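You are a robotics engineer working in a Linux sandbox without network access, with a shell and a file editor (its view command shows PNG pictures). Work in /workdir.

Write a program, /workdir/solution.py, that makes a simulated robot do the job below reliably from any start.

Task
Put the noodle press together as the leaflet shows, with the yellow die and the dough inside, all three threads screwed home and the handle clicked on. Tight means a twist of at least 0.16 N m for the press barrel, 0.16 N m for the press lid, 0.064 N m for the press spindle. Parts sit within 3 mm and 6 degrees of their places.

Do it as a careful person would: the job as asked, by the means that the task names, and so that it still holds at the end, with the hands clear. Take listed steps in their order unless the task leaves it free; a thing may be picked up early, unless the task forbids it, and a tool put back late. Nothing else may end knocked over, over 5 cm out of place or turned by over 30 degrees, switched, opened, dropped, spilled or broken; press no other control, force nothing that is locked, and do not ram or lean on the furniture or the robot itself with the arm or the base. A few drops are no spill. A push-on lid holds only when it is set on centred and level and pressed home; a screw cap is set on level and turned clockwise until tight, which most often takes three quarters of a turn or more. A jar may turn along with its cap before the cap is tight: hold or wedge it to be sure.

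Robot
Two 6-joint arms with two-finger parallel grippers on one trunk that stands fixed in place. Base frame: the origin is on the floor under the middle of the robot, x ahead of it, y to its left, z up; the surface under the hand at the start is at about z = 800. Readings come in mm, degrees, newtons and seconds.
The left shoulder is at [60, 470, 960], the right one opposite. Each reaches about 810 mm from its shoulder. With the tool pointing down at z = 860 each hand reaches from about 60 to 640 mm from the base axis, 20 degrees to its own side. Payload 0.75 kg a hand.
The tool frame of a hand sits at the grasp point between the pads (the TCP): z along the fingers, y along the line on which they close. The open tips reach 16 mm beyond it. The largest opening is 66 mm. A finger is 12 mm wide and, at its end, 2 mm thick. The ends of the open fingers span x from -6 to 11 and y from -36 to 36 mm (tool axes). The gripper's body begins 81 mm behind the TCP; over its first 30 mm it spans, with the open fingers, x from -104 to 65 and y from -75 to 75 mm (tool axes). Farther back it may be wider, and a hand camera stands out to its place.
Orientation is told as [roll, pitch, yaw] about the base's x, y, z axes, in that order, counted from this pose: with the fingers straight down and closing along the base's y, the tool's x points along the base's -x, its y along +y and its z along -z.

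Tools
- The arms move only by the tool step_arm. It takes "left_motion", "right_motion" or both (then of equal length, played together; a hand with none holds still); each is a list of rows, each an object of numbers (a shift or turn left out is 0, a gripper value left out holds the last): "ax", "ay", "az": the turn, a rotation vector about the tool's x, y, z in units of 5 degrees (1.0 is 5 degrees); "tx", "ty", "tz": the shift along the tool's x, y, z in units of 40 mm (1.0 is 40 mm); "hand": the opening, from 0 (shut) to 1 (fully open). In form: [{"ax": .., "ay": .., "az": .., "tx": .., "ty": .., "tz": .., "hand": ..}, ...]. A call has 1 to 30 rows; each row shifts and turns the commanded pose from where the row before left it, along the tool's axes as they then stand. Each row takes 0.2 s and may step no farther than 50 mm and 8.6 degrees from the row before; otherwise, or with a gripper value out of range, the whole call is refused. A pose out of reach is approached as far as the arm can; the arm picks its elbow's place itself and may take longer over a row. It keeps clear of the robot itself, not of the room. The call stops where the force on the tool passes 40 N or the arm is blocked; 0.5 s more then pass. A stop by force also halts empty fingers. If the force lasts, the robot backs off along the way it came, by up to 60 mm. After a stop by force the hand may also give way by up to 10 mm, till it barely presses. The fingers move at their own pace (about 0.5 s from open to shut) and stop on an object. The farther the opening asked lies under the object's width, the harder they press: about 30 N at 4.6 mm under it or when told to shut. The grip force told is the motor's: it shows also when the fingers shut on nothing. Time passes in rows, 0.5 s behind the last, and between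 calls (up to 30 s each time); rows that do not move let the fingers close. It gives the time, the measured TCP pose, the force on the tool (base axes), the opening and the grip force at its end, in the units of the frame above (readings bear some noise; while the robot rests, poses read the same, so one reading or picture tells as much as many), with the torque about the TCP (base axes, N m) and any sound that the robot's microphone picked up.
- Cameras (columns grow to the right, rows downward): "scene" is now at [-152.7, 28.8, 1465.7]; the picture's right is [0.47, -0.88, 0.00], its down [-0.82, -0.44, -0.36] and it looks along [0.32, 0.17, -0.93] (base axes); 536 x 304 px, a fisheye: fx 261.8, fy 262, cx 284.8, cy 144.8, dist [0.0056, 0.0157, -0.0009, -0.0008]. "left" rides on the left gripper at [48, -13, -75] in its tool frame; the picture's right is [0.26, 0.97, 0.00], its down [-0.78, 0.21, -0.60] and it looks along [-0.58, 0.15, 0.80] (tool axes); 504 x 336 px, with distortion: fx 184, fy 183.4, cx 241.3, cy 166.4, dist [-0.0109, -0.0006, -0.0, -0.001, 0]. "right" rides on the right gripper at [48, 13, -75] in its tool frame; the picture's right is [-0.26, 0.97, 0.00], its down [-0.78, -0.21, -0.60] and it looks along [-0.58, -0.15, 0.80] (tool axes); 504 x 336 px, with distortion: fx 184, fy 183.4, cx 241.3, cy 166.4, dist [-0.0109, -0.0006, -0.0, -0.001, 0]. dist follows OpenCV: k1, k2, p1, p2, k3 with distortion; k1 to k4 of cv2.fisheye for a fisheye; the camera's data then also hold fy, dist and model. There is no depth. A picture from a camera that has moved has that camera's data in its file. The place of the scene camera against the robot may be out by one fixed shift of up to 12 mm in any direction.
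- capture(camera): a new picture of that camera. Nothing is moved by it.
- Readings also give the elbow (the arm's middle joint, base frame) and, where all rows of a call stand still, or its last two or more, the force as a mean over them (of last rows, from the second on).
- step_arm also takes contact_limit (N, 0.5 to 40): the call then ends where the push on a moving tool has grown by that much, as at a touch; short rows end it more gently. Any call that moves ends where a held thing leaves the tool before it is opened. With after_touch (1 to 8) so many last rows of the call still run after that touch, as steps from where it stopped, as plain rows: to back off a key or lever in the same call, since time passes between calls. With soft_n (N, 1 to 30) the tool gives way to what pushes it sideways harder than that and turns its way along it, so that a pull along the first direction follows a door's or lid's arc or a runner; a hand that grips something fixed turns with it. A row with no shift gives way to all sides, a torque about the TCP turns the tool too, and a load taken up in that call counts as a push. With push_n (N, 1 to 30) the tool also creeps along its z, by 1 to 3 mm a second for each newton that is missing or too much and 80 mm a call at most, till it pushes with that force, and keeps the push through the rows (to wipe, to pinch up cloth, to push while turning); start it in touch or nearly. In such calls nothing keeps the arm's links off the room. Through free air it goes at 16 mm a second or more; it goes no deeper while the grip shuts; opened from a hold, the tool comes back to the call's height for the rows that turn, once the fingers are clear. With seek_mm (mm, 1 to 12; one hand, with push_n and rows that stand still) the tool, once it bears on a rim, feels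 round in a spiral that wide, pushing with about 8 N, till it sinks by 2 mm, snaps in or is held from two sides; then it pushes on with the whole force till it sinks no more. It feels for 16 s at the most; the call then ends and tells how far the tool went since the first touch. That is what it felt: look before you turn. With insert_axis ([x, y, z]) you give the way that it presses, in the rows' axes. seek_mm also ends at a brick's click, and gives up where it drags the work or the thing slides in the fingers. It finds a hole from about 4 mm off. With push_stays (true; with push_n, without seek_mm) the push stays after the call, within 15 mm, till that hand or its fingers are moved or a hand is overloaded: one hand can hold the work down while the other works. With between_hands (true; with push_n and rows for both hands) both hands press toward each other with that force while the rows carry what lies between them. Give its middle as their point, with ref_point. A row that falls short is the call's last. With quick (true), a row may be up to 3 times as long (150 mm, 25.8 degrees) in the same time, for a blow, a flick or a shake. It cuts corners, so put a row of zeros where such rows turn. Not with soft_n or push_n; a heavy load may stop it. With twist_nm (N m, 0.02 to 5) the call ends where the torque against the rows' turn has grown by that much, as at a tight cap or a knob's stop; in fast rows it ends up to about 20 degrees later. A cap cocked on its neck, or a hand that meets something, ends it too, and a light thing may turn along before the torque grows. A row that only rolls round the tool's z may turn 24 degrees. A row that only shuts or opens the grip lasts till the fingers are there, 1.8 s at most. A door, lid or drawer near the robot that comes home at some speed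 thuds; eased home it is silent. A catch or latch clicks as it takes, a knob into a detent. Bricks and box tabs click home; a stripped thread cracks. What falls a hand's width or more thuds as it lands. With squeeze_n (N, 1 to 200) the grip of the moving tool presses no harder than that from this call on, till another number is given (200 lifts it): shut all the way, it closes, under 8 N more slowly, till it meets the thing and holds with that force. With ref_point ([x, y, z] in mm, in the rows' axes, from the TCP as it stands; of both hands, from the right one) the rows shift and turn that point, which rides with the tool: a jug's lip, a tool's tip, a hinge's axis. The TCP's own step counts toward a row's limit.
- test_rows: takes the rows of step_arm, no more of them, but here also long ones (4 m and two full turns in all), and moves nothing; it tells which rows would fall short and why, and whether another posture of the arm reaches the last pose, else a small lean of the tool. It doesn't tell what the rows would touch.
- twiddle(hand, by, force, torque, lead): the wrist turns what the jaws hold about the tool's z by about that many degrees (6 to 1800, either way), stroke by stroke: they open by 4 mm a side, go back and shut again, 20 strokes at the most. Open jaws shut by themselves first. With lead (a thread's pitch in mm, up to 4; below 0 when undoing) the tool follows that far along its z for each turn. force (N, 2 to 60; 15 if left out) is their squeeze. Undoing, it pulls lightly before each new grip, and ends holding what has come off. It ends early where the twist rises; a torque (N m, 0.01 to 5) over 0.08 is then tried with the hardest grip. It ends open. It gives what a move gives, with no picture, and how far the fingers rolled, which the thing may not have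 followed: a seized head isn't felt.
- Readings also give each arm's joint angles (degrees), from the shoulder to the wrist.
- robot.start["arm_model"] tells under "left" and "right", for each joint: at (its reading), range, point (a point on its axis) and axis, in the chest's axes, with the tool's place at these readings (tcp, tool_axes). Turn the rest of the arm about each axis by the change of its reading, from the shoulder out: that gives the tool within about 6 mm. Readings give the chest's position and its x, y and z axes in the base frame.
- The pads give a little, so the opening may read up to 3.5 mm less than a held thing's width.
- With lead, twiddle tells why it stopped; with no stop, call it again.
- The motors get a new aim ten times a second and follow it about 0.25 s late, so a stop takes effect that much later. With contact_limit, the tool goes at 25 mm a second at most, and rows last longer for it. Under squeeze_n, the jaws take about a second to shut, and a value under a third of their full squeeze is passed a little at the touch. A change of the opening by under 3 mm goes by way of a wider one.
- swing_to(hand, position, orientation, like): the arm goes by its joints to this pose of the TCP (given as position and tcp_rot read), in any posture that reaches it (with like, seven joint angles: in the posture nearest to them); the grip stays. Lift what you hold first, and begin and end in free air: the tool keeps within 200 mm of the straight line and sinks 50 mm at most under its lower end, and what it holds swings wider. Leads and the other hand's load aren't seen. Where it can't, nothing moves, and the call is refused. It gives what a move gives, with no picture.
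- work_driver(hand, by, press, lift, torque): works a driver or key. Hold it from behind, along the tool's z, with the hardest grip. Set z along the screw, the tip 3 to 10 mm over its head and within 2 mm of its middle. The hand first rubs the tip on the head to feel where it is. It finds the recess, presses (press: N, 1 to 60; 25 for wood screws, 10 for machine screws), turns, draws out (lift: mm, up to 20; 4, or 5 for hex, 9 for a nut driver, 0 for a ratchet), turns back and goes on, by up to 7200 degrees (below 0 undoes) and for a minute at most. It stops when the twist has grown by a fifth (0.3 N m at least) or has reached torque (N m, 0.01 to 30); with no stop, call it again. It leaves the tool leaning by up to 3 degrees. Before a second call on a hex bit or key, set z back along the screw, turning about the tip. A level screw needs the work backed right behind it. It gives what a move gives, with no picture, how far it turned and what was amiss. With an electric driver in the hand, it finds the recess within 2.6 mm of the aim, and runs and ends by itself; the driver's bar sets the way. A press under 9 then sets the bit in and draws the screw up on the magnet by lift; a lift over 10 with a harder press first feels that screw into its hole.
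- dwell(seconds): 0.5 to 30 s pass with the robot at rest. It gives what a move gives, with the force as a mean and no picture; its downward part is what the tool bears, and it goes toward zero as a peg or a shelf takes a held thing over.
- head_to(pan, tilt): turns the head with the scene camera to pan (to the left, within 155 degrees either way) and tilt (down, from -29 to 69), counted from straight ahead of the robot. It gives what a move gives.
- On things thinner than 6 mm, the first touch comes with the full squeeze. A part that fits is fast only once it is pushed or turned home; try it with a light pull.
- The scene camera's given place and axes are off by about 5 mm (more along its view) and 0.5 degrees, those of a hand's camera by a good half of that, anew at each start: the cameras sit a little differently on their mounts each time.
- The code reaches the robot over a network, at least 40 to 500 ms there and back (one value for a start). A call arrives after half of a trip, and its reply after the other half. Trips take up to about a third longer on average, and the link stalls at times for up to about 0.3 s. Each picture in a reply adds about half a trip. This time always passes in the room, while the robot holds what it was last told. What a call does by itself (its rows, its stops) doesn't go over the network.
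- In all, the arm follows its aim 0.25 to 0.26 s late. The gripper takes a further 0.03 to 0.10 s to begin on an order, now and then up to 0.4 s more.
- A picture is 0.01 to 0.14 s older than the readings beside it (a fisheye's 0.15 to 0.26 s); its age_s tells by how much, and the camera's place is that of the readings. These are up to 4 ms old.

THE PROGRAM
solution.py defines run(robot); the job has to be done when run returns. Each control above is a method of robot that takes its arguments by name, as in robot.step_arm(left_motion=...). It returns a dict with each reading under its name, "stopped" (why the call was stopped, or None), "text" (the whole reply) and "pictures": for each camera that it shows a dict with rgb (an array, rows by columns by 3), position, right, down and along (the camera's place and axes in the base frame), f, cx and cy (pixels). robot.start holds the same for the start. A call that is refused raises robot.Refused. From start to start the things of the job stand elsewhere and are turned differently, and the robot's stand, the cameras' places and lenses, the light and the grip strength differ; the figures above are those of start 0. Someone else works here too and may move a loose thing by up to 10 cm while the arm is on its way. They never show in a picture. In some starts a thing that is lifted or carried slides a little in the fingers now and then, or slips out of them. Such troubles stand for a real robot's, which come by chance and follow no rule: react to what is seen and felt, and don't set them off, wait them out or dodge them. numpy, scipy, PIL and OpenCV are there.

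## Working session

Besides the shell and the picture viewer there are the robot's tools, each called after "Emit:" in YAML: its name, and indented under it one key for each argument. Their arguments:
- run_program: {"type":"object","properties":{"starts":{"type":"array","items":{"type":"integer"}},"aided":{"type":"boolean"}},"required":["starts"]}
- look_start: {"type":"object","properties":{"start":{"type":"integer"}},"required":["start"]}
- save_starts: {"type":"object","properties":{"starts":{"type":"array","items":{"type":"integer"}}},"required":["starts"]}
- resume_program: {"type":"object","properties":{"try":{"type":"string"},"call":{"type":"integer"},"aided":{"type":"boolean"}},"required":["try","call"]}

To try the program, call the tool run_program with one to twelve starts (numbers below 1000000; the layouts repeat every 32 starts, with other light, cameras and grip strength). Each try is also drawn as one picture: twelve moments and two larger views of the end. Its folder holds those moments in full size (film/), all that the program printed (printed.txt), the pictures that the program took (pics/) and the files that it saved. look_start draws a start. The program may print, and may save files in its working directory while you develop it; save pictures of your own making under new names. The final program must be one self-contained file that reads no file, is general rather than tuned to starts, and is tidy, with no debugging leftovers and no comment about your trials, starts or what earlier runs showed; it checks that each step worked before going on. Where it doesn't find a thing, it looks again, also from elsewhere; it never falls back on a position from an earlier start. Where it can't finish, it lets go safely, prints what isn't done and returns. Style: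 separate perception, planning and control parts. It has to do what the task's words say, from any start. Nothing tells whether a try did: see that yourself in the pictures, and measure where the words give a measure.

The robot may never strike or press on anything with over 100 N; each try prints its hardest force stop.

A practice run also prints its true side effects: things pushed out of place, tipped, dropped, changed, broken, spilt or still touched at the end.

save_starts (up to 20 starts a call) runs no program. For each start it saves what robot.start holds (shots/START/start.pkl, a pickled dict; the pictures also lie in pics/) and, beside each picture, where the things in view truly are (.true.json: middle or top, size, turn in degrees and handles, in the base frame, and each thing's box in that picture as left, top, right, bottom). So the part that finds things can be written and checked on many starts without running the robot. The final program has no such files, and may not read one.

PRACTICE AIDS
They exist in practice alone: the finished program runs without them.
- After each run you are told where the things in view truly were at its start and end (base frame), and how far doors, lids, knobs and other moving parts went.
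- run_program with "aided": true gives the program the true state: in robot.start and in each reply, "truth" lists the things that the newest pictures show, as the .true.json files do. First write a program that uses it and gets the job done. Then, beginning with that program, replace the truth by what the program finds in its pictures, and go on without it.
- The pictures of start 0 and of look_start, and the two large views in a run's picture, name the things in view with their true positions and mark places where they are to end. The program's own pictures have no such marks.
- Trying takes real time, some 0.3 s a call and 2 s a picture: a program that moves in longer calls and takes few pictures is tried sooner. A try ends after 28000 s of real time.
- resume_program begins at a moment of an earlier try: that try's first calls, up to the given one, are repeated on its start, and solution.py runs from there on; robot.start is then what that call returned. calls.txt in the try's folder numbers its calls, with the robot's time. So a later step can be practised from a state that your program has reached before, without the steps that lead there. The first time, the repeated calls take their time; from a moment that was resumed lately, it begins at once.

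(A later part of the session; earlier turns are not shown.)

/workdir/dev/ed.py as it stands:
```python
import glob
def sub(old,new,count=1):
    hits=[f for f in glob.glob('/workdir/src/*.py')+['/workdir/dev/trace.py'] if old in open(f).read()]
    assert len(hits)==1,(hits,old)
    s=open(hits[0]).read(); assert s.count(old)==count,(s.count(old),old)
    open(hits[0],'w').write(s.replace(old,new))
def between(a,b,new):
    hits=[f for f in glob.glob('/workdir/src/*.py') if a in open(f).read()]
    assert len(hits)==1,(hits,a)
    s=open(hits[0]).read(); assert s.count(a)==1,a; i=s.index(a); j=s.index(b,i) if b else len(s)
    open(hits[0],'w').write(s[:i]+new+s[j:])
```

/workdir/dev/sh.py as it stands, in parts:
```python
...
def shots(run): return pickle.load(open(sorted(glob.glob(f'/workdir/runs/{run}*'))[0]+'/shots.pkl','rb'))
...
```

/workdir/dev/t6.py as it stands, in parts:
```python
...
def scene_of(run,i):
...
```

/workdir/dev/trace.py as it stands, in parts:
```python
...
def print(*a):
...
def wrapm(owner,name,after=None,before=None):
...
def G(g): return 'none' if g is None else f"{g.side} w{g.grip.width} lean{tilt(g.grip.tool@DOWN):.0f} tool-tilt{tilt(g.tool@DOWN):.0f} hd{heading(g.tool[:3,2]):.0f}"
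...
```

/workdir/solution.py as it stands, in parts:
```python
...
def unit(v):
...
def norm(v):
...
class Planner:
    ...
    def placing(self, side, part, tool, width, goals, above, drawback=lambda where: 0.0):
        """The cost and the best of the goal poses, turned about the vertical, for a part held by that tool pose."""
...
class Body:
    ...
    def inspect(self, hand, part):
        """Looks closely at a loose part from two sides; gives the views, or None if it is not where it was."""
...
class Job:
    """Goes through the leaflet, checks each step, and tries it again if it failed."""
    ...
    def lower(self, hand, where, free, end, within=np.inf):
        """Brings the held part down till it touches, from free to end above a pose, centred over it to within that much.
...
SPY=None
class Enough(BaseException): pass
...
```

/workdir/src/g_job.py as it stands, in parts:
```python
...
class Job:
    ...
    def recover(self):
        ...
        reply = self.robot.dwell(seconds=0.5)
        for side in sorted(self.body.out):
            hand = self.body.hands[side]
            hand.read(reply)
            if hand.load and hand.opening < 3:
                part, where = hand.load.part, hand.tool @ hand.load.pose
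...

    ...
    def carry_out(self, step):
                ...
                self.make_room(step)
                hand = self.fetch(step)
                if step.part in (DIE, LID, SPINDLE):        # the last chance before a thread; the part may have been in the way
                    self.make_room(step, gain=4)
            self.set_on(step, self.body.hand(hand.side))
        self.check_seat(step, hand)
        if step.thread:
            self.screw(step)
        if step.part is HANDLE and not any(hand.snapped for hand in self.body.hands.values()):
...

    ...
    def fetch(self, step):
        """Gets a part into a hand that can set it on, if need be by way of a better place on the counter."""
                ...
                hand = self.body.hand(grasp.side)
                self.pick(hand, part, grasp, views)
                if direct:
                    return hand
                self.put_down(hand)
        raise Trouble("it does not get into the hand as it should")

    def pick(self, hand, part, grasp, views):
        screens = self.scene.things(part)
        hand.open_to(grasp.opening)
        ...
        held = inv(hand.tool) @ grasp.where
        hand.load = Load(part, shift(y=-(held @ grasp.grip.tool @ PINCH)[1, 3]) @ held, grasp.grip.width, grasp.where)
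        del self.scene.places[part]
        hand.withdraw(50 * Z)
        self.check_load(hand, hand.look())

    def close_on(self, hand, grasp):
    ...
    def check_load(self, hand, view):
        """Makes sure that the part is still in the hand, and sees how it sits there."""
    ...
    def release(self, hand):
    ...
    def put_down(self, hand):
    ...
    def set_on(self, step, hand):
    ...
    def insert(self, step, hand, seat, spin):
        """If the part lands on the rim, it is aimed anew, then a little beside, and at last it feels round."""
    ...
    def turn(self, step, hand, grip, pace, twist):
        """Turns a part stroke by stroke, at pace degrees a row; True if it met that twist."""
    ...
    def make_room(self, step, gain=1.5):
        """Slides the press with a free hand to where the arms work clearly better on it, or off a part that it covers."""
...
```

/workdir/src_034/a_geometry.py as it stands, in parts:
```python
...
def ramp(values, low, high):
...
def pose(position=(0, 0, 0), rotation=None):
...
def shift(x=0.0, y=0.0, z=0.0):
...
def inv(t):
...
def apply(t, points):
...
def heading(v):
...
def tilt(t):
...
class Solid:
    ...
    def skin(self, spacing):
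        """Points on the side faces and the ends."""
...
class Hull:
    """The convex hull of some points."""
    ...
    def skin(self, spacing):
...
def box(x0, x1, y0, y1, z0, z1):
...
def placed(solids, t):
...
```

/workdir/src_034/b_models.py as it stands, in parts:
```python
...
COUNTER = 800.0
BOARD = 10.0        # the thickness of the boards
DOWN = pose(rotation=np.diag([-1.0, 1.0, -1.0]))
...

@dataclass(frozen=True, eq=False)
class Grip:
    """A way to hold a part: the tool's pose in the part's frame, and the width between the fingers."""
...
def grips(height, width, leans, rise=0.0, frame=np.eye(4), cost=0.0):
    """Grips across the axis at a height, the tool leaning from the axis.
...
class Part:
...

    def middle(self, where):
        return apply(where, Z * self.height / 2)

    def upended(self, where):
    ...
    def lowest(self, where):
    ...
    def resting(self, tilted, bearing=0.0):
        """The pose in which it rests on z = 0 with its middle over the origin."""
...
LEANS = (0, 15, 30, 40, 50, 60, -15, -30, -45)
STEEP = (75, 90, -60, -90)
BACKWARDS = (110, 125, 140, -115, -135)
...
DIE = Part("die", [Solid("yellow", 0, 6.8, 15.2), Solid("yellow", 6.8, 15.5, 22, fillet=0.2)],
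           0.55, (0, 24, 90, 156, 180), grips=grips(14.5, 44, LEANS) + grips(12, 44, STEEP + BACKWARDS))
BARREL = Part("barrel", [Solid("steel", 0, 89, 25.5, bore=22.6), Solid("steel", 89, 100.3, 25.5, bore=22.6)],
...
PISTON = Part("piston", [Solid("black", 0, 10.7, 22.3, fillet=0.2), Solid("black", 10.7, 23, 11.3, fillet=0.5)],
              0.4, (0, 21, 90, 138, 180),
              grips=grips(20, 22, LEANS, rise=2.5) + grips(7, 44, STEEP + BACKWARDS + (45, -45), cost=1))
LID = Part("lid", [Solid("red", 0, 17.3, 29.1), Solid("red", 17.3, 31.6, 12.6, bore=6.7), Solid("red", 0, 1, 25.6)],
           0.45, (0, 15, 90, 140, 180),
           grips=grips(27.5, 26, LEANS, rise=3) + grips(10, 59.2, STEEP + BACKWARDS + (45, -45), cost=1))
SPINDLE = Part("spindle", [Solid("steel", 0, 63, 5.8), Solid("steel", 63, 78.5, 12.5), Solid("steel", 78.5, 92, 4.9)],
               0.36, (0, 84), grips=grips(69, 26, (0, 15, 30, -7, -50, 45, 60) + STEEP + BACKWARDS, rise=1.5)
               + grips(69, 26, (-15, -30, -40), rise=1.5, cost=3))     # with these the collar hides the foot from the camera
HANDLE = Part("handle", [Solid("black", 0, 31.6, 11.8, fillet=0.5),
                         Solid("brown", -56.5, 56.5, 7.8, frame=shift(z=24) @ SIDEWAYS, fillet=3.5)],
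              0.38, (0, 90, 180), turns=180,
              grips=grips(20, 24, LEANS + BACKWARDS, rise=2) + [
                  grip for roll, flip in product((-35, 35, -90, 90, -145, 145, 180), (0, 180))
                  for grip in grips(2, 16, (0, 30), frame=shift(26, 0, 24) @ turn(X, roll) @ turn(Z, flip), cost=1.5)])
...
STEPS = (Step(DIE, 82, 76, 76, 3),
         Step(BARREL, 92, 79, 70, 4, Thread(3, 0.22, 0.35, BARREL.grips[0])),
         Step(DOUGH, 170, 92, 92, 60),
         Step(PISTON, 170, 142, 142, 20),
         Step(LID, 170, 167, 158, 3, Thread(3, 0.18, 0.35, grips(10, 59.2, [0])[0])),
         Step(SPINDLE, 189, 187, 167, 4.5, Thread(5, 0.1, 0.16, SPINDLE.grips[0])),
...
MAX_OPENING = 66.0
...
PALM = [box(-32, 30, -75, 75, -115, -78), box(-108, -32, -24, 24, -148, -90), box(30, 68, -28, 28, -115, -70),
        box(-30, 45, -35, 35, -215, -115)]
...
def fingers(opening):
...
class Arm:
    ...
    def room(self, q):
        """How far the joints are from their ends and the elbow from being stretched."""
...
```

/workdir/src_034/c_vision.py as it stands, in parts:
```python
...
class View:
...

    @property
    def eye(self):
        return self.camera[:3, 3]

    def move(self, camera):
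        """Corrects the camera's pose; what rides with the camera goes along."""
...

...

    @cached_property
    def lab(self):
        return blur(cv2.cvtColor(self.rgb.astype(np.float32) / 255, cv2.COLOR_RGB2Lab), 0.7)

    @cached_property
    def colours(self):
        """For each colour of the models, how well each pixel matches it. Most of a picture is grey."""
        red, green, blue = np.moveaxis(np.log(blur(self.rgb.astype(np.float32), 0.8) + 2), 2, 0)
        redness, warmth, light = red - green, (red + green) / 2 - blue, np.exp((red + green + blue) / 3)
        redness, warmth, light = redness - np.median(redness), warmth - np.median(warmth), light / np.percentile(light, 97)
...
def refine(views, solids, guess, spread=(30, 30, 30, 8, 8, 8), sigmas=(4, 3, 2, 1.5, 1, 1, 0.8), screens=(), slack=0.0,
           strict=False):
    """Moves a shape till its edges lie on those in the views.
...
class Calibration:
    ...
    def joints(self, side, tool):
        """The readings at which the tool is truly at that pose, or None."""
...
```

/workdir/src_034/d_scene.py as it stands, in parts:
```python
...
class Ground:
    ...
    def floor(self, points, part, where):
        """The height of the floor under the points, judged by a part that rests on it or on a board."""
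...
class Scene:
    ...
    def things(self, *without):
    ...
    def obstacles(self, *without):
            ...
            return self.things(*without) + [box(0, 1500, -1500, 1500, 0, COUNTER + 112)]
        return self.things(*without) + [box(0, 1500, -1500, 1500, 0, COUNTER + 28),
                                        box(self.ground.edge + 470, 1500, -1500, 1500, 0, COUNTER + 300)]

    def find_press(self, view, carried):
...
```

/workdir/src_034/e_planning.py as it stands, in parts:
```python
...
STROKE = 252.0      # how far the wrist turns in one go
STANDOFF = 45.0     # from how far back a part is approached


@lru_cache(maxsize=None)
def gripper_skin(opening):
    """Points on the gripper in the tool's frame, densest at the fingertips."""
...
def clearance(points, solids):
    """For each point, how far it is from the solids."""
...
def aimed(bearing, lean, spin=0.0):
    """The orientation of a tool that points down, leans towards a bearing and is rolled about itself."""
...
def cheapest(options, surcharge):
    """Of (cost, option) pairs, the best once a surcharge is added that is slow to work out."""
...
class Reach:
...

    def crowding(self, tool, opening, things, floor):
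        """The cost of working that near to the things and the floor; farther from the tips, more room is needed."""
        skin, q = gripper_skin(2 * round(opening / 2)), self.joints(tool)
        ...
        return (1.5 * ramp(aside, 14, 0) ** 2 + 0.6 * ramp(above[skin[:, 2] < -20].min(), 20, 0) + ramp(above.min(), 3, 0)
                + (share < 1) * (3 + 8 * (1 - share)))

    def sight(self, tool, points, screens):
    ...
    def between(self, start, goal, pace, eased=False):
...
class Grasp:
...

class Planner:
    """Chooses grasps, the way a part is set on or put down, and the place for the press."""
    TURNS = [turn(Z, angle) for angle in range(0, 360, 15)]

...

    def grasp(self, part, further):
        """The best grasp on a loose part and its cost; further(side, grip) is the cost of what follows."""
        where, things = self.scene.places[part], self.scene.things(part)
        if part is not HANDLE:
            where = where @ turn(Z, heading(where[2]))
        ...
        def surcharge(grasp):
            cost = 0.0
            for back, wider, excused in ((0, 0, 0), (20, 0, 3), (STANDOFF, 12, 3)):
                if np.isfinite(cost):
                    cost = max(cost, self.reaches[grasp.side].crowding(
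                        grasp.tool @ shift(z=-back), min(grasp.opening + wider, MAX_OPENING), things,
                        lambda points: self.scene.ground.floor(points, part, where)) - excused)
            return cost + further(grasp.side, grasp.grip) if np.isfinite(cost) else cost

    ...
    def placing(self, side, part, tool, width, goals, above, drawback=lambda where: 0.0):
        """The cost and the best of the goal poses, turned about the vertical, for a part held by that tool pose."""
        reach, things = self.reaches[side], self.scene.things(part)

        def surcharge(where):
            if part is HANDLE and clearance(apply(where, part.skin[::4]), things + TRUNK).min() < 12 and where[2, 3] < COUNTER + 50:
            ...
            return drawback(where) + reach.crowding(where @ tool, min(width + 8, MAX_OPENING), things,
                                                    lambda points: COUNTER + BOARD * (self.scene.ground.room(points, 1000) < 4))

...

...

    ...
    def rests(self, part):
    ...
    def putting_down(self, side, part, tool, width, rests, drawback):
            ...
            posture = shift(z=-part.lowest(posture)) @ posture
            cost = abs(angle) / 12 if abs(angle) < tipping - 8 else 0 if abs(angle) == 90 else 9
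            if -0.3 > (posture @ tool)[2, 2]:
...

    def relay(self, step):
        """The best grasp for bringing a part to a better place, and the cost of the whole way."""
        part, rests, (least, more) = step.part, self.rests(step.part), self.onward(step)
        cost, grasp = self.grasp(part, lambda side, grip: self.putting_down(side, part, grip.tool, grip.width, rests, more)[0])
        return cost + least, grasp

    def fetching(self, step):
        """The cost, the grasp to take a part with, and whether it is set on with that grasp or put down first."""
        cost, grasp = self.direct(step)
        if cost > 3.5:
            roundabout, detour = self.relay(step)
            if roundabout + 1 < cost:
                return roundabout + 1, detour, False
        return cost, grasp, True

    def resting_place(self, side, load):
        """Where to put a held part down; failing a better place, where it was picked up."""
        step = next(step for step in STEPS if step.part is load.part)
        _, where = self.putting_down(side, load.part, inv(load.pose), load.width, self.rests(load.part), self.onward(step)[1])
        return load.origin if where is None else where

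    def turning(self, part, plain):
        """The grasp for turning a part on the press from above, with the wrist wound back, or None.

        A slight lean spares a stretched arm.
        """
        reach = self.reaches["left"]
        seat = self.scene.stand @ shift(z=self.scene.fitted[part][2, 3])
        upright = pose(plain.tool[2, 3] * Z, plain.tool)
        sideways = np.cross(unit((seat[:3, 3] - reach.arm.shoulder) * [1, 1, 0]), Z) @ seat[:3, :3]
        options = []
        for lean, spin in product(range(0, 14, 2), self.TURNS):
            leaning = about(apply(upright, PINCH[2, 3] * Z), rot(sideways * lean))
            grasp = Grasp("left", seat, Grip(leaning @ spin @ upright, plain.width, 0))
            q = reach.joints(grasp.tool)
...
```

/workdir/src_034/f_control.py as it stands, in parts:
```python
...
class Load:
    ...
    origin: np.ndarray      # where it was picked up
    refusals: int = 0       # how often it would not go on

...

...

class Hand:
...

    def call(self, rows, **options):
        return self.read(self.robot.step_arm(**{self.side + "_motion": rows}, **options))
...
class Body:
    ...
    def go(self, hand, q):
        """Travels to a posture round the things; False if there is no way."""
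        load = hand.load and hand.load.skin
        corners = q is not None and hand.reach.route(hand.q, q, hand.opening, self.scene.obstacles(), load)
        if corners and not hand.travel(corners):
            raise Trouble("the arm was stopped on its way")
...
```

View /workdir/dev/m.png

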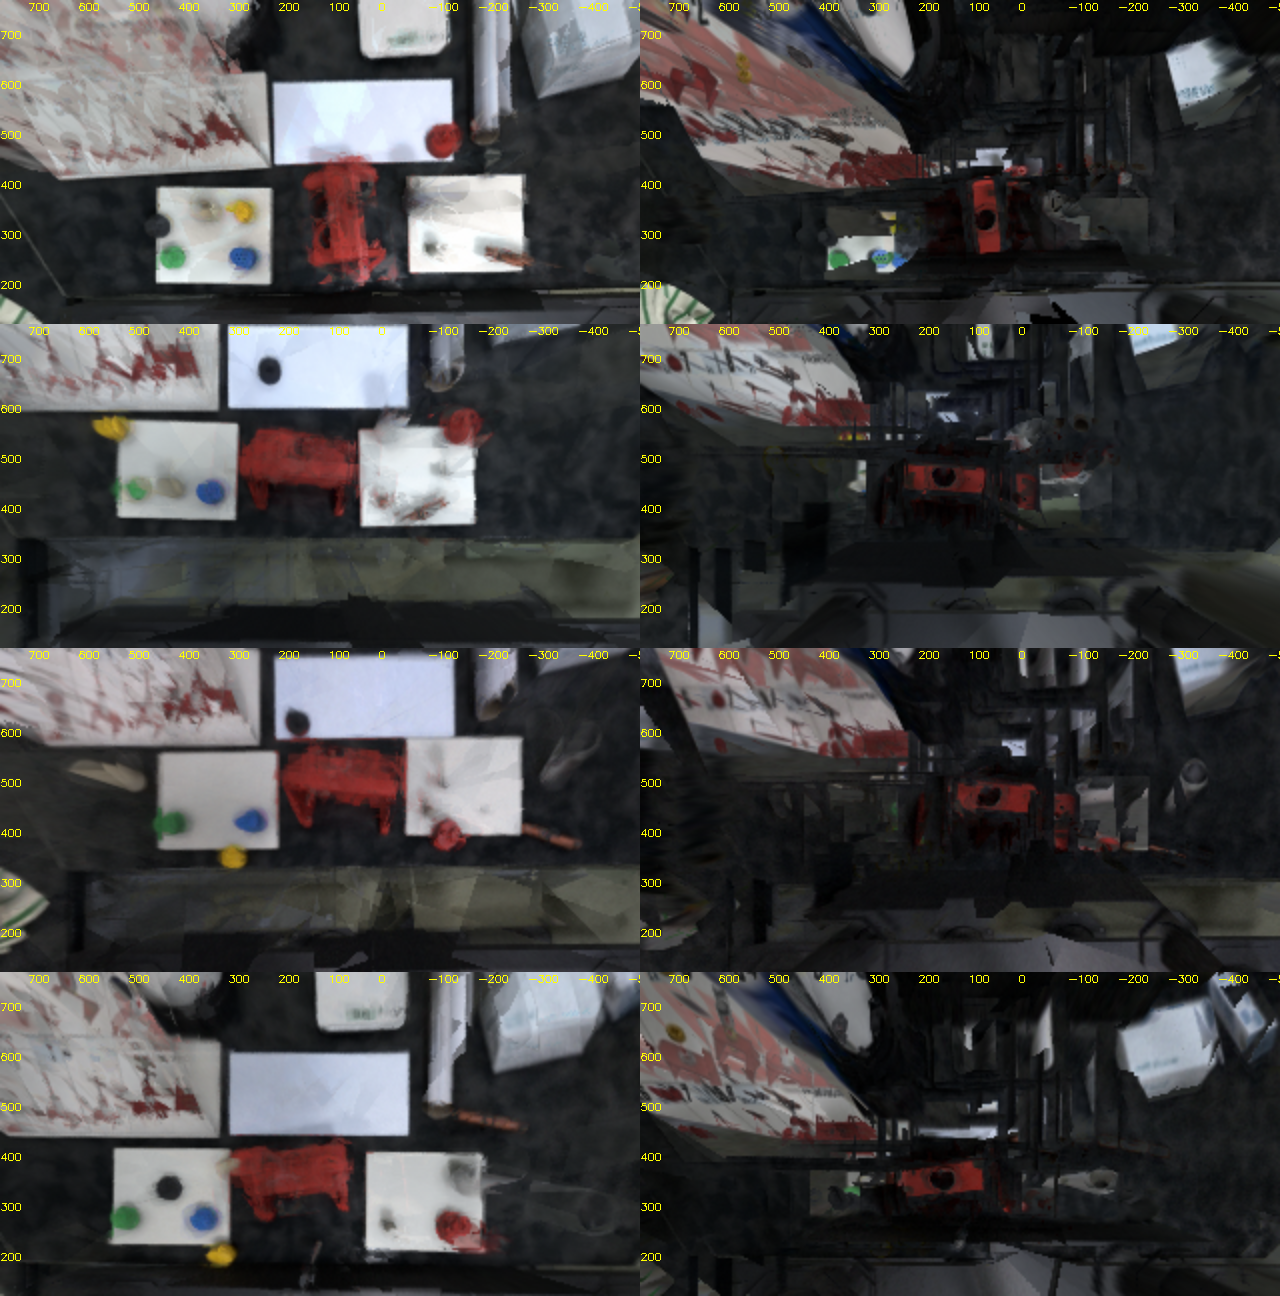

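```bash
cd /workdir && python3 - <<'E'
import sys
sys.path.insert(0,'/workdir/dev')
from ed import *
# clutter
sub('''    @property
    def rooms(self):''','''    @cached_property
    def clutter(self):
        """Where other things may stand: at the back of the counter, and the higher the farther back."""
        slope = [(285, 0), (285, 55), (365, 115), (900, 115), (900, 0)]
        return [Hull([(self.edge + x, y, COUNTER + z) for x, z in slope for y in (-1500, 1500)]),
                box(self.edge + 470, 1500, -1500, 1500, 0, COUNTER + 300)]

    @property
    def rooms(self):''',1)
sub('''        return self.things(*without) + [box(0, 1500, -1500, 1500, 0, COUNTER + 28),
                                        box(self.ground.edge + 470, 1500, -1500, 1500, 0, COUNTER + 300)]
''','''        return self.things(*without) + [box(0, 1500, -1500, 1500, 0, COUNTER + 28)] + self.ground.clutter
''',1)
sub('''    def crowding(self, tool, opening, things, floor):
        """The cost of working that near to the things and the floor; farther from the tips, more room is needed."""''',
'''    def crowding(self, tool, opening, things, floor, clutter=()):
        """The cost of working that near to the things, the floor and likely clutter; far from the tips, more room is needed."""''',1)
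sub('''                + (share < 1) * (3 + 8 * (1 - share)))
''','''                + (share < 1) * (3 + 8 * (1 - share)) + 4 * ramp(clearance(points[skin[:, 2] < -60], clutter).min(), 10, -10))
''',1)
sub('''            for back, wider, excused in ((0, 0, 0), (20, 0, 3), (STANDOFF, 12, 3)):
                if np.isfinite(cost):
                    cost = max(cost, self.reaches[grasp.side].crowding(
                        grasp.tool @ shift(z=-back), min(grasp.opening + wider, MAX_OPENING), things,
                        lambda points: self.scene.ground.floor(points, part, where)) - excused)
''','''            for back, wider, excused in ((0, 0, 0), (20, 0, 3), (STANDOFF, 12, 3)):
                if np.isfinite(cost):
                    cost = max(cost, self.reaches[grasp.side].crowding(
                        grasp.tool @ shift(z=-back), min(grasp.opening + wider, MAX_OPENING), things,
                        lambda points: ground.floor(points, part, where), ground.clutter) - excused)
''',1)
sub('''        where, things = self.scene.places[part], self.scene.things(part)
        if part is not HANDLE:''','''        where, things, ground = self.scene.places[part], self.scene.things(part), self.scene.ground
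        if part is not HANDLE:''',1)
sub('''        reach, things = self.reaches[side], self.scene.things(part)

        def surcharge(where):''','''        reach, things, ground = self.reaches[side], self.scene.things(part), self.scene.ground

        def surcharge(where):''',1)
sub('''                                                    lambda points: COUNTER + BOARD * (self.scene.ground.room(points, 1000) < 4))''',
'''                                                    lambda points: COUNTER + BOARD * (ground.room(points, 1000) < 4), ground.clutter)''',1)

# handover
sub('''    def middle(self, where):
        return apply(where, Z * self.height / 2)
''','''    @cached_property
    def squat(self):
        """Whether it is too flat to rest safely on its side."""
        return self.height < 1.2 * max(solid.radius for solid in self.solids)

    def middle(self, where):
        return apply(where, Z * self.height / 2)
''',1)
sub('''cost = abs(angle) / 12 if abs(angle) < tipping - 8 else 0 if abs(angle) == 90 else 9''',
    '''cost = abs(angle) / 12 if abs(angle) < tipping - 8 else 4 * part.squat if abs(angle) == 90 else 9''',1)
sub('''        part, rests, (least, more) = step.part, self.rests(step.part), self.onward(step)
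        cost, grasp = self.grasp(part, lambda side, grip: self.putting_down(side, part, grip.tool, grip.width, rests, more)[0])
        return cost + least, grasp
''','''        part, rests, (least, more) = step.part, self.rests(step.part), self.onward(step)
        cost, grasp = self.grasp(part, lambda side, grip: 2 if changes_hands(part, grip.tool) else
                                 self.putting_down(side, part, grip.tool, grip.width, rests, more)[0])
        return cost + least, grasp

    def handing(self, step, side, load):
        """The pose in which a hand holds its part out, and the grasp with which the other hand takes it; or None."""
        giver, taker = sorted(self.reaches.values(), key=lambda reach: reach.side != side)
        gripper, obstacles, holds = fingers(load.width) + PALM, self.scene.obstacles(), []
        for grip in step.part.grips[:5]:
            onward = grip.cost + min(self.setting_on(taker.side, step, grip.tool, grip.width)[0], 5)
            for grasp in (Grasp(taker.side, load.pose @ spin, grip) for spin in self.TURNS):
                gap = clearance(apply(grasp.tool, gripper_skin(2 * round(grasp.opening / 2))), gripper).min()
                holds += [(onward + 3 * ramp(gap, 16, 3), grasp)] * bool(gap > 3)
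        holds = sorted(holds, key=lambda hold: hold[0])[:24]

        def straining(reach, tool, opening, carried=None):
            effort = reach.effort(tool, tool @ shift(z=-STANDOFF), tool @ shift(z=-OUTLOOK))
            return effort if np.isfinite(effort) and reach.gap(reach.joints(tool), opening, obstacles, carried) > 30 else np.inf

        def offered(tool):
            grasps = [(cost, Grasp(taker.side, tool @ grasp.where, grasp.grip)) for cost, grasp in holds]
            return cheapest(grasps, lambda grasp: straining(taker, grasp.tool, grasp.opening))

        across = heading(taker.arm.shoulder - giver.arm.shoulder)
        options = [(height / 100, pose((self.scene.ground.edge + 110, y, COUNTER + height), aimed(across, lean, spin)))
                   for height, y, lean, spin in product((180, 260, 340), (-150, 0, 150), (60, 80), range(0, 360, 45))]
        options = [(cost + straining(giver, tool, load.width, load.skin), tool) for cost, tool in options]
        _, tool = cheapest([(cost + holds[0][0], tool) for cost, tool in options if holds],
                           lambda tool: offered(tool)[0] - holds[0][0])
        return None if tool is None else (tool, offered(tool)[1])
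''',1)
sub('''class Planner:
    """Chooses''','''def changes_hands(part, tool):
    """Whether a part held by that tool pose is passed to the other hand: it is held from below, and too flat to lay down."""
    return part.squat and tool[2, 2] > 0.2


class Planner:
    """Chooses''',1)
sub('''STANDOFF = 45.0     # from how far back a part is approached
''','''STANDOFF = 45.0     # from how far back a part is approached
OUTLOOK = 110.0     # from how far back a part in the other hand is first looked at
''',1)
sub('''    def call(self, rows, **options):''','''    @property
    def solids(self):
        return placed(fingers(self.opening) + PALM + (self.load.solids if self.load else []), self.tool)

    def call(self, rows, **options):''',1)
sub('''        """Travels to a posture round the things; False if there is no way."""
        load = hand.load and hand.load.skin
        corners = q is not None and hand.reach.route(hand.q, q, hand.opening, self.scene.obstacles(), load)
''','''        """Travels to a posture round the things and the other hand; False if there is no way."""
        obstacles = self.scene.obstacles() + [solid for side in self.out - {hand.side} for solid in self.hands[side].solids]
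        corners = q is not None and hand.reach.route(hand.q, q, hand.opening, obstacles, hand.load and hand.load.skin)
''',1)
sub('''        for side in sorted(self.body.out):
            hand = self.body.hands[side]
            hand.read(reply)
''','''        for hand in sorted(map(self.body.hands.get, sorted(self.body.out)), key=lambda hand: hand.load is not None):
            hand.read(reply)
''',1)
sub('''                self.pick(hand, part, grasp, views)
                if direct:
                    return hand
                self.put_down(hand)
''','''                self.take(hand, part, grasp, views)
                del self.scene.places[part]
                hand.withdraw(50 * Z)
                self.check_load(hand, hand.look())
                if direct or changes_hands(part, grasp.grip.tool):
                    return hand
                self.put_down(hand)
''',1)
sub('''    def pick(self, hand, part, grasp, views):
        screens''','''    def hand_over(self, step, giver):
        """Passes a part that is held from below to the other hand, which takes it from above; gives that hand."""
        giver.load.refusals += 1
        if giver.load.refusals > 3 or not (plan := self.planner.handing(step, giver.side, giver.load)):
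            self.put_down(giver)
            raise Trouble("the other hand cannot take it")
        tool, grasp = plan
        taker = self.body.hands[grasp.side]
        self.body.reach(giver, tool)
        self.check_load(giver, giver.look())
        grasp.where = giver.tool @ giver.load.pose @ pose(rotation=turn(Z, heading((inv(tool @ giver.load.pose) @ grasp.where)[:3, 0])))
        self.body.out.add(taker.side)
        self.body.reach(taker, grasp.tool @ shift(z=-OUTLOOK))
        view = taker.look()
        grasp.where = refine([view], step.part.solids, grasp.where, (10, 10, 10, 3, 3, 3), (9, 6, 4, 3, 2, 1)).pose
        self.take(taker, step.part, grasp, [view])
        self.release(giver)
        self.check_load(self.body.hand(taker.side), taker.look())
        return taker

    def take(self, hand, part, grasp, views):
        screens''',1)
sub('''grasp.grip.width, grasp.where)
        del self.scene.places[part]
        hand.withdraw(50 * Z)
        self.check_load(hand, hand.look())
''','''grasp.grip.width, grasp.where)
''',1)
sub('''                hand = self.fetch(step)
                if step.part in (DIE, LID, SPINDLE):        # the last chance before a thread; the part may have been in the way
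                    self.make_room(step, gain=4)
            self.set_on(step, self.body.hand(hand.side))
''','''                hand = self.fetch(step)
                if step.part in (DIE, LID, SPINDLE):        # the last chance before a thread; the part may have been in the way
                    self.make_room(step, gain=4)
            if changes_hands(step.part, inv(hand.load.pose)):
                hand = self.hand_over(step, self.body.hand(hand.side))
            self.set_on(step, self.body.hand(hand.side))
''',1)
E
grep -n "pick\|\"put_down\"\|'put_down'" dev/trace.py | cut -c1-220; sed -n 221,258p src/c_vision.py; sed -n 316,331p src/c_vision.py
```

```text
2:import pickle,time,os,traceback,builtins
59:    if who=='pick':
60:        keep('pick',solids,r.pose,views[-1]); return f"pick n{len(views)} s{r.score:.2f} sh{r.share:.2f} d{offset(a[0],r.pose)}"
86:for n_ in ('put_down','recover','release'): wrapm(Job,n_,before=lambda *a:'')
100:        pickle.dump(SPY.shots,open('shots.pkl','wb'))
102:            c=SPY.job.calibration; pickle.dump(dict(state=c.state,cov=c.covariance,mounts=c.mounts,truth=SPY.truth,start={k:v for k,v in robot.start.items() if k!='pictures'},ground=SPY.job.scene.ground and SPY.job.s
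def refine(views, solids, guess, spread=(30, 30, 30, 8, 8, 8), sigmas=(4, 3, 2, 1.5, 1, 1, 0.8), screens=(), slack=0.0,
           strict=False):
    """Moves a shape till its edges lie on those in the views.

    spread tells how far the guess may be off, slack how far the other cameras may be off against the last.
    """
    prior = np.diag(1 / np.square(np.concatenate([spread, np.full(3 * len(views) - 3, max(slack, 1e-3))])))
    where, shifts = guess, np.zeros((len(views), 3))
    information, lines = 0 * prior, []
    for sigma in sigmas:
        lines = [(k, view, outline(view, solids, where @ pose(shifts[k]), screens)) for k, view in enumerate(views)]
        lines = [(k, view, line) for k, view, line in lines if len(line) >= 8]
        if not lines:
            return Fit(guess)
        for _ in range(2):
            information, pull = 0 * prior, np.zeros(len(prior))
            for k, view, line in lines:
                moves = [0 * line.points + axis for axis in (X, Y, Z)] + [line.points @ skew for skew in SKEWS]
                moved = view.project(apply(where, line.points + shifts[k] + 0.01 * np.array(moves + [0 * line.points])))
                line.uv = moved[-1]
                pixels = 0.8 + (sigma - 0.8) * np.clip(view.focal[0] / norm(apply(where, solids[0].ball[0]) - view.eye), 0.4, 2)
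                error, faith = find_edges(view, line.uv, line.normals, pixels)
                jacobian = np.zeros((len(line), len(prior) + 3))
                jacobian[:, :6] = ((moved[:-1] - line.uv) * line.normals).sum(2).T / 0.01
                jacobian[:, 6 + 3 * k:9 + 3 * k] = jacobian[:, :3]
                jacobian = jacobian[:, :-3]
                weight = faith * np.where(line.inside == line.outside, 0.4, 1) / (1.5 * pixels) ** 2
                information += jacobian.T @ (jacobian * weight[:, None])
                pull += jacobian.T @ (weight * error)
            back = np.concatenate([offset(where, guess), -shifts[:-1].ravel()])
            step = np.linalg.solve(information + prior, pull + prior @ back)
            where = nudge(where, step[:6])
            shifts[:-1] += step[6:].reshape(-1, 3)
    shares = [line.share for _, _, line in lines]
    scores, evidence = np.array([agreement(view, solids, line, strict) for _, view, line in lines]).T
    return Fit(where, np.average(scores, weights=shares), max(shares), evidence.sum(), information[:6, :6])


def examine(part, views, centre, reach, screens=(), slack=1.5, guesses=()):
    """The best fit of the part near a place, in any posture, as judged by all the views."""
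    def fitted(where):
        return refine(views, part.solids, where, (10, 10, 10, 12, 12, 12), (5, 3, 2, 1.5, 1, 0.8), screens, slack, strict=True)

    def merit(fit):
        return fit.merit * likelihood(fit.pose)

    found = [fit.pose for view in views[-2:] for fit in distinct(part, search(view, part, [centre], reach, screens), 4, 3)]
    best = max(map(fitted, found + list(guesses)), key=merit, default=Fit(pose(centre)))
    if best.score and 180 in part.tilts:        # turned over about its widest piece, it has much the same outline
        widest = max(part.solids, key=lambda solid: solid.ball[1])
        best = max(best, fitted(best.pose @ about(widest.ball[0], rot(X * 180))), key=merit)
    return best
```

```bash
cd /workdir && python3 - <<'E'
import sys
sys.path.insert(0,'/workdir/dev')
from ed import *
between('''    def handing(self, step, side, load):''','''    def fetching(self, step):''','''    def handing(self, step, side, load):
        """The pose in which a hand holds its part out, and the other hand's grasp in the part's frame; or None."""
        giver, taker = sorted(self.reaches.values(), key=lambda reach: reach.side != side)
        gripper, obstacles, holds = placed(fingers(load.width) + PALM, inv(load.pose)), self.scene.obstacles(), []
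        for grip in step.part.grips[:5]:
            onward = grip.cost + min(self.setting_on(taker.side, step, grip.tool, grip.width)[0], 5)
            for grasp in (Grasp(taker.side, spin, grip) for spin in self.TURNS):
                if (gap := clearance(apply(grasp.tool, gripper_skin(2 * round(grasp.opening / 2))), gripper).min()) > 3:
                    holds.append((onward + 3 * ramp(gap, 16, 3), grasp))
        least = min((cost for cost, _ in holds), default=0)
        holds = [(cost - least, grasp) for cost, grasp in holds if cost < least + 1.5]

        def poised(reach, tool, opening, carried=None):
            effort = reach.effort(tool, tool @ shift(z=-STANDOFF), tool @ shift(z=-OUTLOOK))
            return effort if np.isfinite(effort) and reach.gap(reach.joints(tool), opening, obstacles, carried) > 30 else np.inf

        def taking(tool):
            return cheapest(holds, lambda grasp: poised(taker, tool @ load.pose @ grasp.tool, grasp.opening))

        across = heading(taker.arm.shoulder - giver.arm.shoulder)
        tools = [pose((self.scene.ground.edge + 110, y, COUNTER + height), aimed(across, lean, spin))
                 for height, y, lean, spin in product((180, 260, 340), (-150, 0, 150), (60, 80), range(0, 360, 45))]
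        _, tool = cheapest([((tool[2, 3] - COUNTER) / 100 + poised(giver, tool, load.width, load.skin), tool) for tool in tools],
                           lambda tool: taking(tool)[0])
        return None if tool is None else (tool, taking(tool)[1])

''')
sub('''giver.load.pose @ pose(rotation=turn(Z, heading((inv(tool @ giver.load.pose) @ grasp.where)[:3, 0])))''','''giver.load.pose @ grasp.where''',1)
sub('''    refusals: int = 0       # how often it would not go on''','''    refusals: int = 0       # how often it would not go on, or into the other hand''',1)
E
grep -n "def fetching" src/e_planning.py; cat dev/build.py; sed -n 52,66p dev/trace.py | cut -c1-260; sed -n 78,98p dev/trace.py | cut -c1-240
```

```text
350:        def fetching(reach, grip, seats):
415:    def fetching(self, step):
"""build.py [final]: writes solution.py; without 'final' the tracing tail is added"""
import glob,sys
s=''.join(open(f).read() for f in sorted(glob.glob('/workdir/src/*.py')))
if 'final' not in sys.argv: s+='\n\n'+open('/workdir/dev/trace.py').read()
open('/workdir/solution.py','w').write(s); print(len(s.splitlines()),'lines')
def G(g): return 'none' if g is None else f"{g.side} w{g.grip.width} lean{tilt(g.grip.tool@DOWN):.0f} tool-tilt{tilt(g.tool@DOWN):.0f} hd{heading(g.tool[:3,2]):.0f}"
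def _ex(r,part,views,centre,reach,*a,**k):
    if reach==30: return
    for v in views: keep(part.name,part.solids,r.pose,v)
    return f"{part.name} r{reach} s{r.score:.2f} {PS(part,r.pose)} {TR(part)}"
def _refine(r,views,solids,*a,**k):
    who=sys._getframe(2).f_code.co_name
    if who=='pick':
        keep('pick',solids,r.pose,views[-1]); return f"pick n{len(views)} s{r.score:.2f} sh{r.share:.2f} d{offset(a[0],r.pose)}"
import sys
g_=globals()
wrapm(Hand,'look',_look)
wrapm(g_,'examine',_ex)
wrapm(g_,'refine',_refine)
wrapm(g_,'refit_held',lambda r,v,part,tool,held,*a:(keep('held',part.solids,tool@r.pose,v),f"{part.name} s{r.score:.2f} sh{r.share:.2f} d{offset(held,r.pose)} {PS(part,tool@r.pose)} {TR(part)}")[1])
wrapm(Planner,'dragging',lambda r,s,g,sd,gn:None if s.site_cost(s.scene.stand[:3,3])<1 and r is None else f"now {s.site_cost(s.scene.stand[:3,3]):.2f} "+('stay' if r is None else f"by {r[1]} {s.site_cost(s.scene.stand[:3,3]+r[1]):.2f} {G(r[
wrapm(Planner,'lowest_level',lambda r,*a:f"{r}")
wrapm(Hand,'bears',lambda r,h,w:f'{r} z{h.tool[2,3]:.1f}',before=None)
wrapm(Hand,'approach',lambda r,h,goal,*a:f"{r} {offset(goal,h.tool)}")
wrapm(Job,'lower',lambda r,j,h,w,free,end,*a:f"{r:.1f} (to {end:.0f}) miss{(h.tool@h.load.pose-w)[:2,3]} touch{(j.calibration.tool(h.side,h.touch)@PINCH)[:3,3]}")
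wrapm(Job,'sight',lambda r,j,h,*a,**k:('' if r.score else 'UNSEEN ')+f"rel{(inv(r.pose)@h.tool@h.load.pose)[:3,3]} t{tilt(inv(r.pose)@h.tool@h.load.pose):.1f}" if h.load else None if r.score else 'UNSEEN')
wrapm(Scene,'track',lambda r,s,part,v,w:"LOST" if r is None else (keep('track',part.solids,r,v),f"{part.name} d{(r-w)[:3,3]} {TR(part)}")[1])
for n_ in ('carry_out','set_on','screw','click'): wrapm(Job,n_,before=lambda j,step,*a:f"{step.part.name} t={SPY.t} cpu={time.process_time():.0f}")
for n_ in ('put_down','recover','release'): wrapm(Job,n_,before=lambda *a:'')
_init=Job.__init__
def _init2(j,robot): _init(j,robot); SPY.job=j
Job.__init__=_init2
_run=run
def run(robot):
    global SPY
    SPY=Spy(robot)
    try: _run(SPY)
    except Enough: builtins.print('cut short')
    except Exception: SPY.p(traceback.format_exc()); raise
    finally:
        SPY.p('END t',SPY.t,'cpu',time.process_time())
```

```bash
cd /workdir && python3 - <<'E'
s=open('dev/trace.py').read()
s=s.replace("if who=='pick':","if who in('take','hand_over'):")
s=s.replace("for n_ in ('carry_out','set_on','screw','click')","wrapm(Planner,'handing',lambda r,*a:'none' if r is None else f\"at {r[0][:3,3]} z{r[0][:3,2]} x{r[0][:3,0]} {G(r[1])}\")\nfor n_ in ('carry_out','set_on','screw','click','hand_over')")
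s=s.replace("1900","2600")
open('dev/trace.py','w').write(s)
E
grep -n "2600" dev/*.py | cut -c1-200; python3 dev/build.py; cat > dev/t7.py <<'E'
from t6 import *
for r,part in (('034_start138',LID),('034_start133',LID),('034_start142',DIE),('034_start136',PISTON),('034_start137',LID),('034_start140',PISTON)):
    S=shots(r); step=next(s for s in STEPS if s.part is part)
    i=next(i for i,s in enumerate(S) if part.name in s.get('places',{}) and len(s['fitted'])==STEPS.index(step) and len(s['fast'])==(part is not DIE))
    sc,pl,S=scene_of(r,i)
    w=sc.places[part]; m=part.middle(w); sc.places[part]=shift(m[0],m[1],part.lowest(w))@part.resting(180)
    t=time.process_time(); c,g,direct=pl.fetching(step); print(r,part.name,m,'fetch',round(c,2),G(g),direct,round(time.process_time()-t,1))
    if g is None: continue
    load=Load(part,inv(g.grip.tool),g.grip.width,g.where)
    t=time.process_time(); p=pl.handing(step,g.side,load)
    if p is None: print('  none'); continue
    tool,h=p; tt=tool@load.pose@h.tool
    gap=clearance(apply(tt,gripper_skin(2*round(h.opening/2))),placed(fingers(load.width)+PALM,tool)).min()
    print('  giver',tool[:3,3],tool[:3,2],tool[:3,0],'taker',h.side,'lean',round(tilt(h.grip.tool@DOWN)),tt[:3,2],tt[:3,0],'gap',round(gap,1),round(time.process_time()-t,1))
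    print('  q',pl.reaches[g.side].joints(tool),pl.reaches[h.side].joints(tt))
sc,pl,S=scene_of('034_start136',87); c,g,d=pl.fetching(STEPS[5]); print(c,G(g),d)
E
cd dev && OMP_NUM_THREADS=1 python3 t7.py
```

```text
dev/trace.py:16:            if s.t>2600: raise Enough()
2702 lines
034_start138 lid [439.44 -29.54 820.96] fetch 10.2 right w59.2 lean140 tool-tilt40 hd120 False 7.4
  giver [302.   0. 980.] [ 0.    0.98 -0.17] [ 0.71 -0.12 -0.7 ] taker left lean 15 [ 0.58 -0.81 -0.09] [-0.41 -0.2  -0.89] gap 15.9 4.5
  q [ 45.91  18.19 116.72 -52.44 -49.35  -9.  ] [ 69.82  10.42 131.84  17.   -50.67  15.11]
034_start133 lid [ 558.45 -154.15  825.94] fetch 5.93 right w59.2 lean140 tool-tilt40 hd90 False 4.0
  giver [ 462. -150.  980.] [ 0.    0.87 -0.5 ] [ 0.71 -0.35 -0.61] taker left lean 0 [ 0.45 -0.89 -0.01] [-0.71 -0.35 -0.61] gap 17.7 2.6
  q [  20.53   20.9    97.03   69.46   61.8  -146.89] [ 54.47  43.07  78.47 -18.85 -29.24  67.21]
034_start142 die [359.39 281.59 808.51] fetch inf none True 5.8
034_start136 piston [325.29 434.71 819.45] fetch inf none True 5.2
034_start137 lid [ 405.12 -165.92  825.2 ] fetch 5.86 right w59.2 lean140 tool-tilt40 hd-60 False 6.6
  giver [ 302. -150.  980.] [ 0.    0.87 -0.5 ] [ 0.71 -0.35 -0.61] taker left lean 0 [ 0.45 -0.89 -0.01] [-0.71 -0.35 -0.61] gap 17.7 4.5
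  q [  31.91   -2.66  130.22   80.97   47.95 -156.73] [ 72.92  32.01 100.4    8.14 -40.91  44.29]
034_start140 piston [447.22 452.95 817.66] fetch 7.42 left w44 lean140 tool-tilt40 hd-90 False 5.5
  giver [ 398. -150.  980.] [ 0.   -0.87 -0.5 ] [-0.71  0.35 -0.61] taker right lean 0 [-0.45  0.89 -0.01] [-0.71 -0.35  0.61] gap 11.6 2.6
  q [ 51.67  47.67  49.36  55.01  40.28 -21.36] [15.22 36.36 93.15 79.27 98.24 -0.83]
2.6951984387671875 right w26 lean60 tool-tilt60 hd49 True
```

```bash
cd /workdir && python3 - <<'E'
import sys
sys.path.insert(0,'/workdir/dev')
from ed import *
sub('''@dataclass(frozen=True, eq=False)
class Part:''','''def under_grips(height, width):
    """Grips across the axis at a height, for a part that stands on its head."""
    return grips(0, width, (0, 15, 30, -15), rise=1.5, frame=shift(z=height) @ turn(X, 180), cost=1)


@dataclass(frozen=True, eq=False)
class Part:''',1)
sub('''           0.55, (0, 24, 90, 156, 180), grips=grips(14.5, 44, LEANS) + grips(12, 44, STEEP + BACKWARDS))''',
'''           0.55, (0, 24, 90, 156, 180), grips=grips(14.5, 44, LEANS) + grips(12, 44, STEEP + BACKWARDS) + under_grips(6.5, 44))''',1)
sub('''grips(7, 44, STEEP + BACKWARDS + (45, -45), cost=1))''','''grips(7, 44, STEEP + BACKWARDS + (45, -45), cost=1) + under_grips(2, 44))''',1)
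sub('''grips(10, 59.2, STEEP + BACKWARDS + (45, -45), cost=1))''','''grips(10, 59.2, STEEP + BACKWARDS + (45, -45), cost=1) + under_grips(5, 59.2))''',1)
E
python3 dev/build.py; cd dev && OMP_NUM_THREADS=1 python3 t7.py
```

```text
2707 lines
034_start138 lid [439.44 -29.54 820.96] fetch 4.44 right w59.2 lean165 tool-tilt15 hd-0 False 11.2
  giver [ 302. -150.  980.] [ 0.    0.98 -0.17] [-0.71  0.12  0.7 ] taker left lean 0 [ 0.18 -0.98 -0.01] [-0.51 -0.08 -0.86] gap 16.4 14.2
  q [ 24.43   5.42 137.52 112.23  66.15 -10.65] [ 63.86  30.98 101.35 -26.43 -46.3   48.96]
034_start133 lid [ 558.45 -154.15  825.94] fetch 4.25 right w59.2 lean165 tool-tilt15 hd75 False 4.9
  giver [ 462. -150.  980.] [ 0.    0.98 -0.17] [-0.71  0.12  0.7 ] taker left lean 0 [ 0.18 -0.98 -0.01] [0.86 0.15 0.49] gap 16.4 7.0
  q [ 17.49  26.39 102.69  92.76  72.    12.14] [ 47.2   45.82  72.9  -55.9  -39.15 -73.27]
034_start142 die [359.39 281.59 808.51] fetch 6.19 left w44 lean180 tool-tilt0 hd-97 False 7.7
  giver [450.   0. 980.] [ 0.   -0.87 -0.5 ] [-0.71  0.35 -0.61] taker right lean 50 [ 0.54  0.83 -0.15] [-0.45  0.44  0.78] gap 20.9 2.4
  q [ 39.09  31.92  78.24  63.83  47.   -48.18] [ 44.37  25.08 108.99 -17.8  -35.7  151.99]
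034_start136 piston [325.29 434.71 819.45] fetch 4.58 left w44 lean180 tool-tilt0 hd-90 False 7.1
  giver [ 302.  150. 1060.] [ 0.   -0.98 -0.17] [ 0.   -0.17  0.98] taker right lean 30 [0.5  0.85 0.15] [-0.87  0.49  0.09] gap 15.8 5.1
  q [ 27.44  -6.1  130.76  98.07  61.84  54.63] [ 70.47  26.82  98.95  17.05 -43.12  83.09]
034_start137 lid [ 405.12 -165.92  825.2 ] fetch 4.0 right w59.2 lean180 tool-tilt0 hd-68 False 7.8
  giver [ 302. -150. 1060.] [ 0.    0.98 -0.17] [-0.    0.17  0.98] taker left lean 15 [ 0.25 -0.96  0.1 ] [-0.93 -0.21  0.29] gap 18.7 18.6
  q [ 27.63  -6.54 131.15  97.59  61.51  59.67] [ 64.85  25.51  99.79 -22.46 -41.08 123.06]
034_start140 piston [447.22 452.95 817.66] fetch 4.29 left w44 lean180 tool-tilt0 hd-135 False 8.6
  giver [ 398. -150.  980.] [ 0.   -0.87 -0.5 ] [-0.71 -0.35  0.61] taker right lean 40 [-0.45  0.89 -0.01] [0.54 0.29 0.79] gap 15.6 6.0
  q [51.67 47.67 49.36 55.01 40.28 68.64] [14.45 36.32 96.6  78.2  98.29 85.73]
2.6951984387671875 right w26 lean60 tool-tilt60 hd49 True
```

```bash
cd /workdir && cat > dev/flip.py <<'E'


_carry=Job.carry_out; FLIPPED=set()
def _topple(j,step):
    part,pl=step.part,j.planner
    hand=j.body.hand("left" if part.middle(j.scene.places[part])[1]>-20 else "right")
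    views=j.body.inspect(hand,part) or j.body.inspect(hand,part)
    rests=pl.rests(part)
    def lay(side,tool,width):
        across=unit(tool[:3,1]*[1,1,0]); goals=[]
        for a in (112,-112,105,-105,100,-100):
            p=turn(across,a)@shift(z=-part.height/2); p=shift(z=-part.lowest(p))@p
            if -0.3>(p@tool)[2,2]: goals+=[((112-abs(a))/4+m,pose(s)@p) for m,s in rests[:8] if norm(s-pl.reaches[side].arm.shoulder)<720]
        return pl.placing(side,part,tool,width,goals,30)
    c,g=pl.grasp(part,lambda side,grip:lay(side,grip.tool,grip.width)[0])
    SPY.p('topple',part.name,c,G(g))
    if g is None: return
    hand=j.body.hand(g.side); j.take(hand,part,g,views); del j.scene.places[part]; hand.withdraw(50*Z); j.check_load(hand,hand.look())
    _,where=lay(hand.side,inv(hand.load.pose),hand.load.width)
    if where is None: return
    j.body.reach(hand,shift(z=30)@where@inv(hand.load.pose)); j.lower(hand,where,12,-26)
    j.scene.places[part]=hand.tool@hand.load.pose; j.release(hand)
def _carry2(j,step):
    if step.part.squat and step.part not in FLIPPED:
        FLIPPED.add(step.part); _topple(j,step)
    if step.part is SPINDLE: raise Enough()
    _carry(j,step)
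Job.carry_out=_carry2
E
cat dev/flip.py >> solution.py; grep -n "class Enough" dev/*.py solution.py
```

```text
dev/trace.py:6:class Enough(BaseException): pass
solution.py:2610:class Enough(BaseException): pass
```

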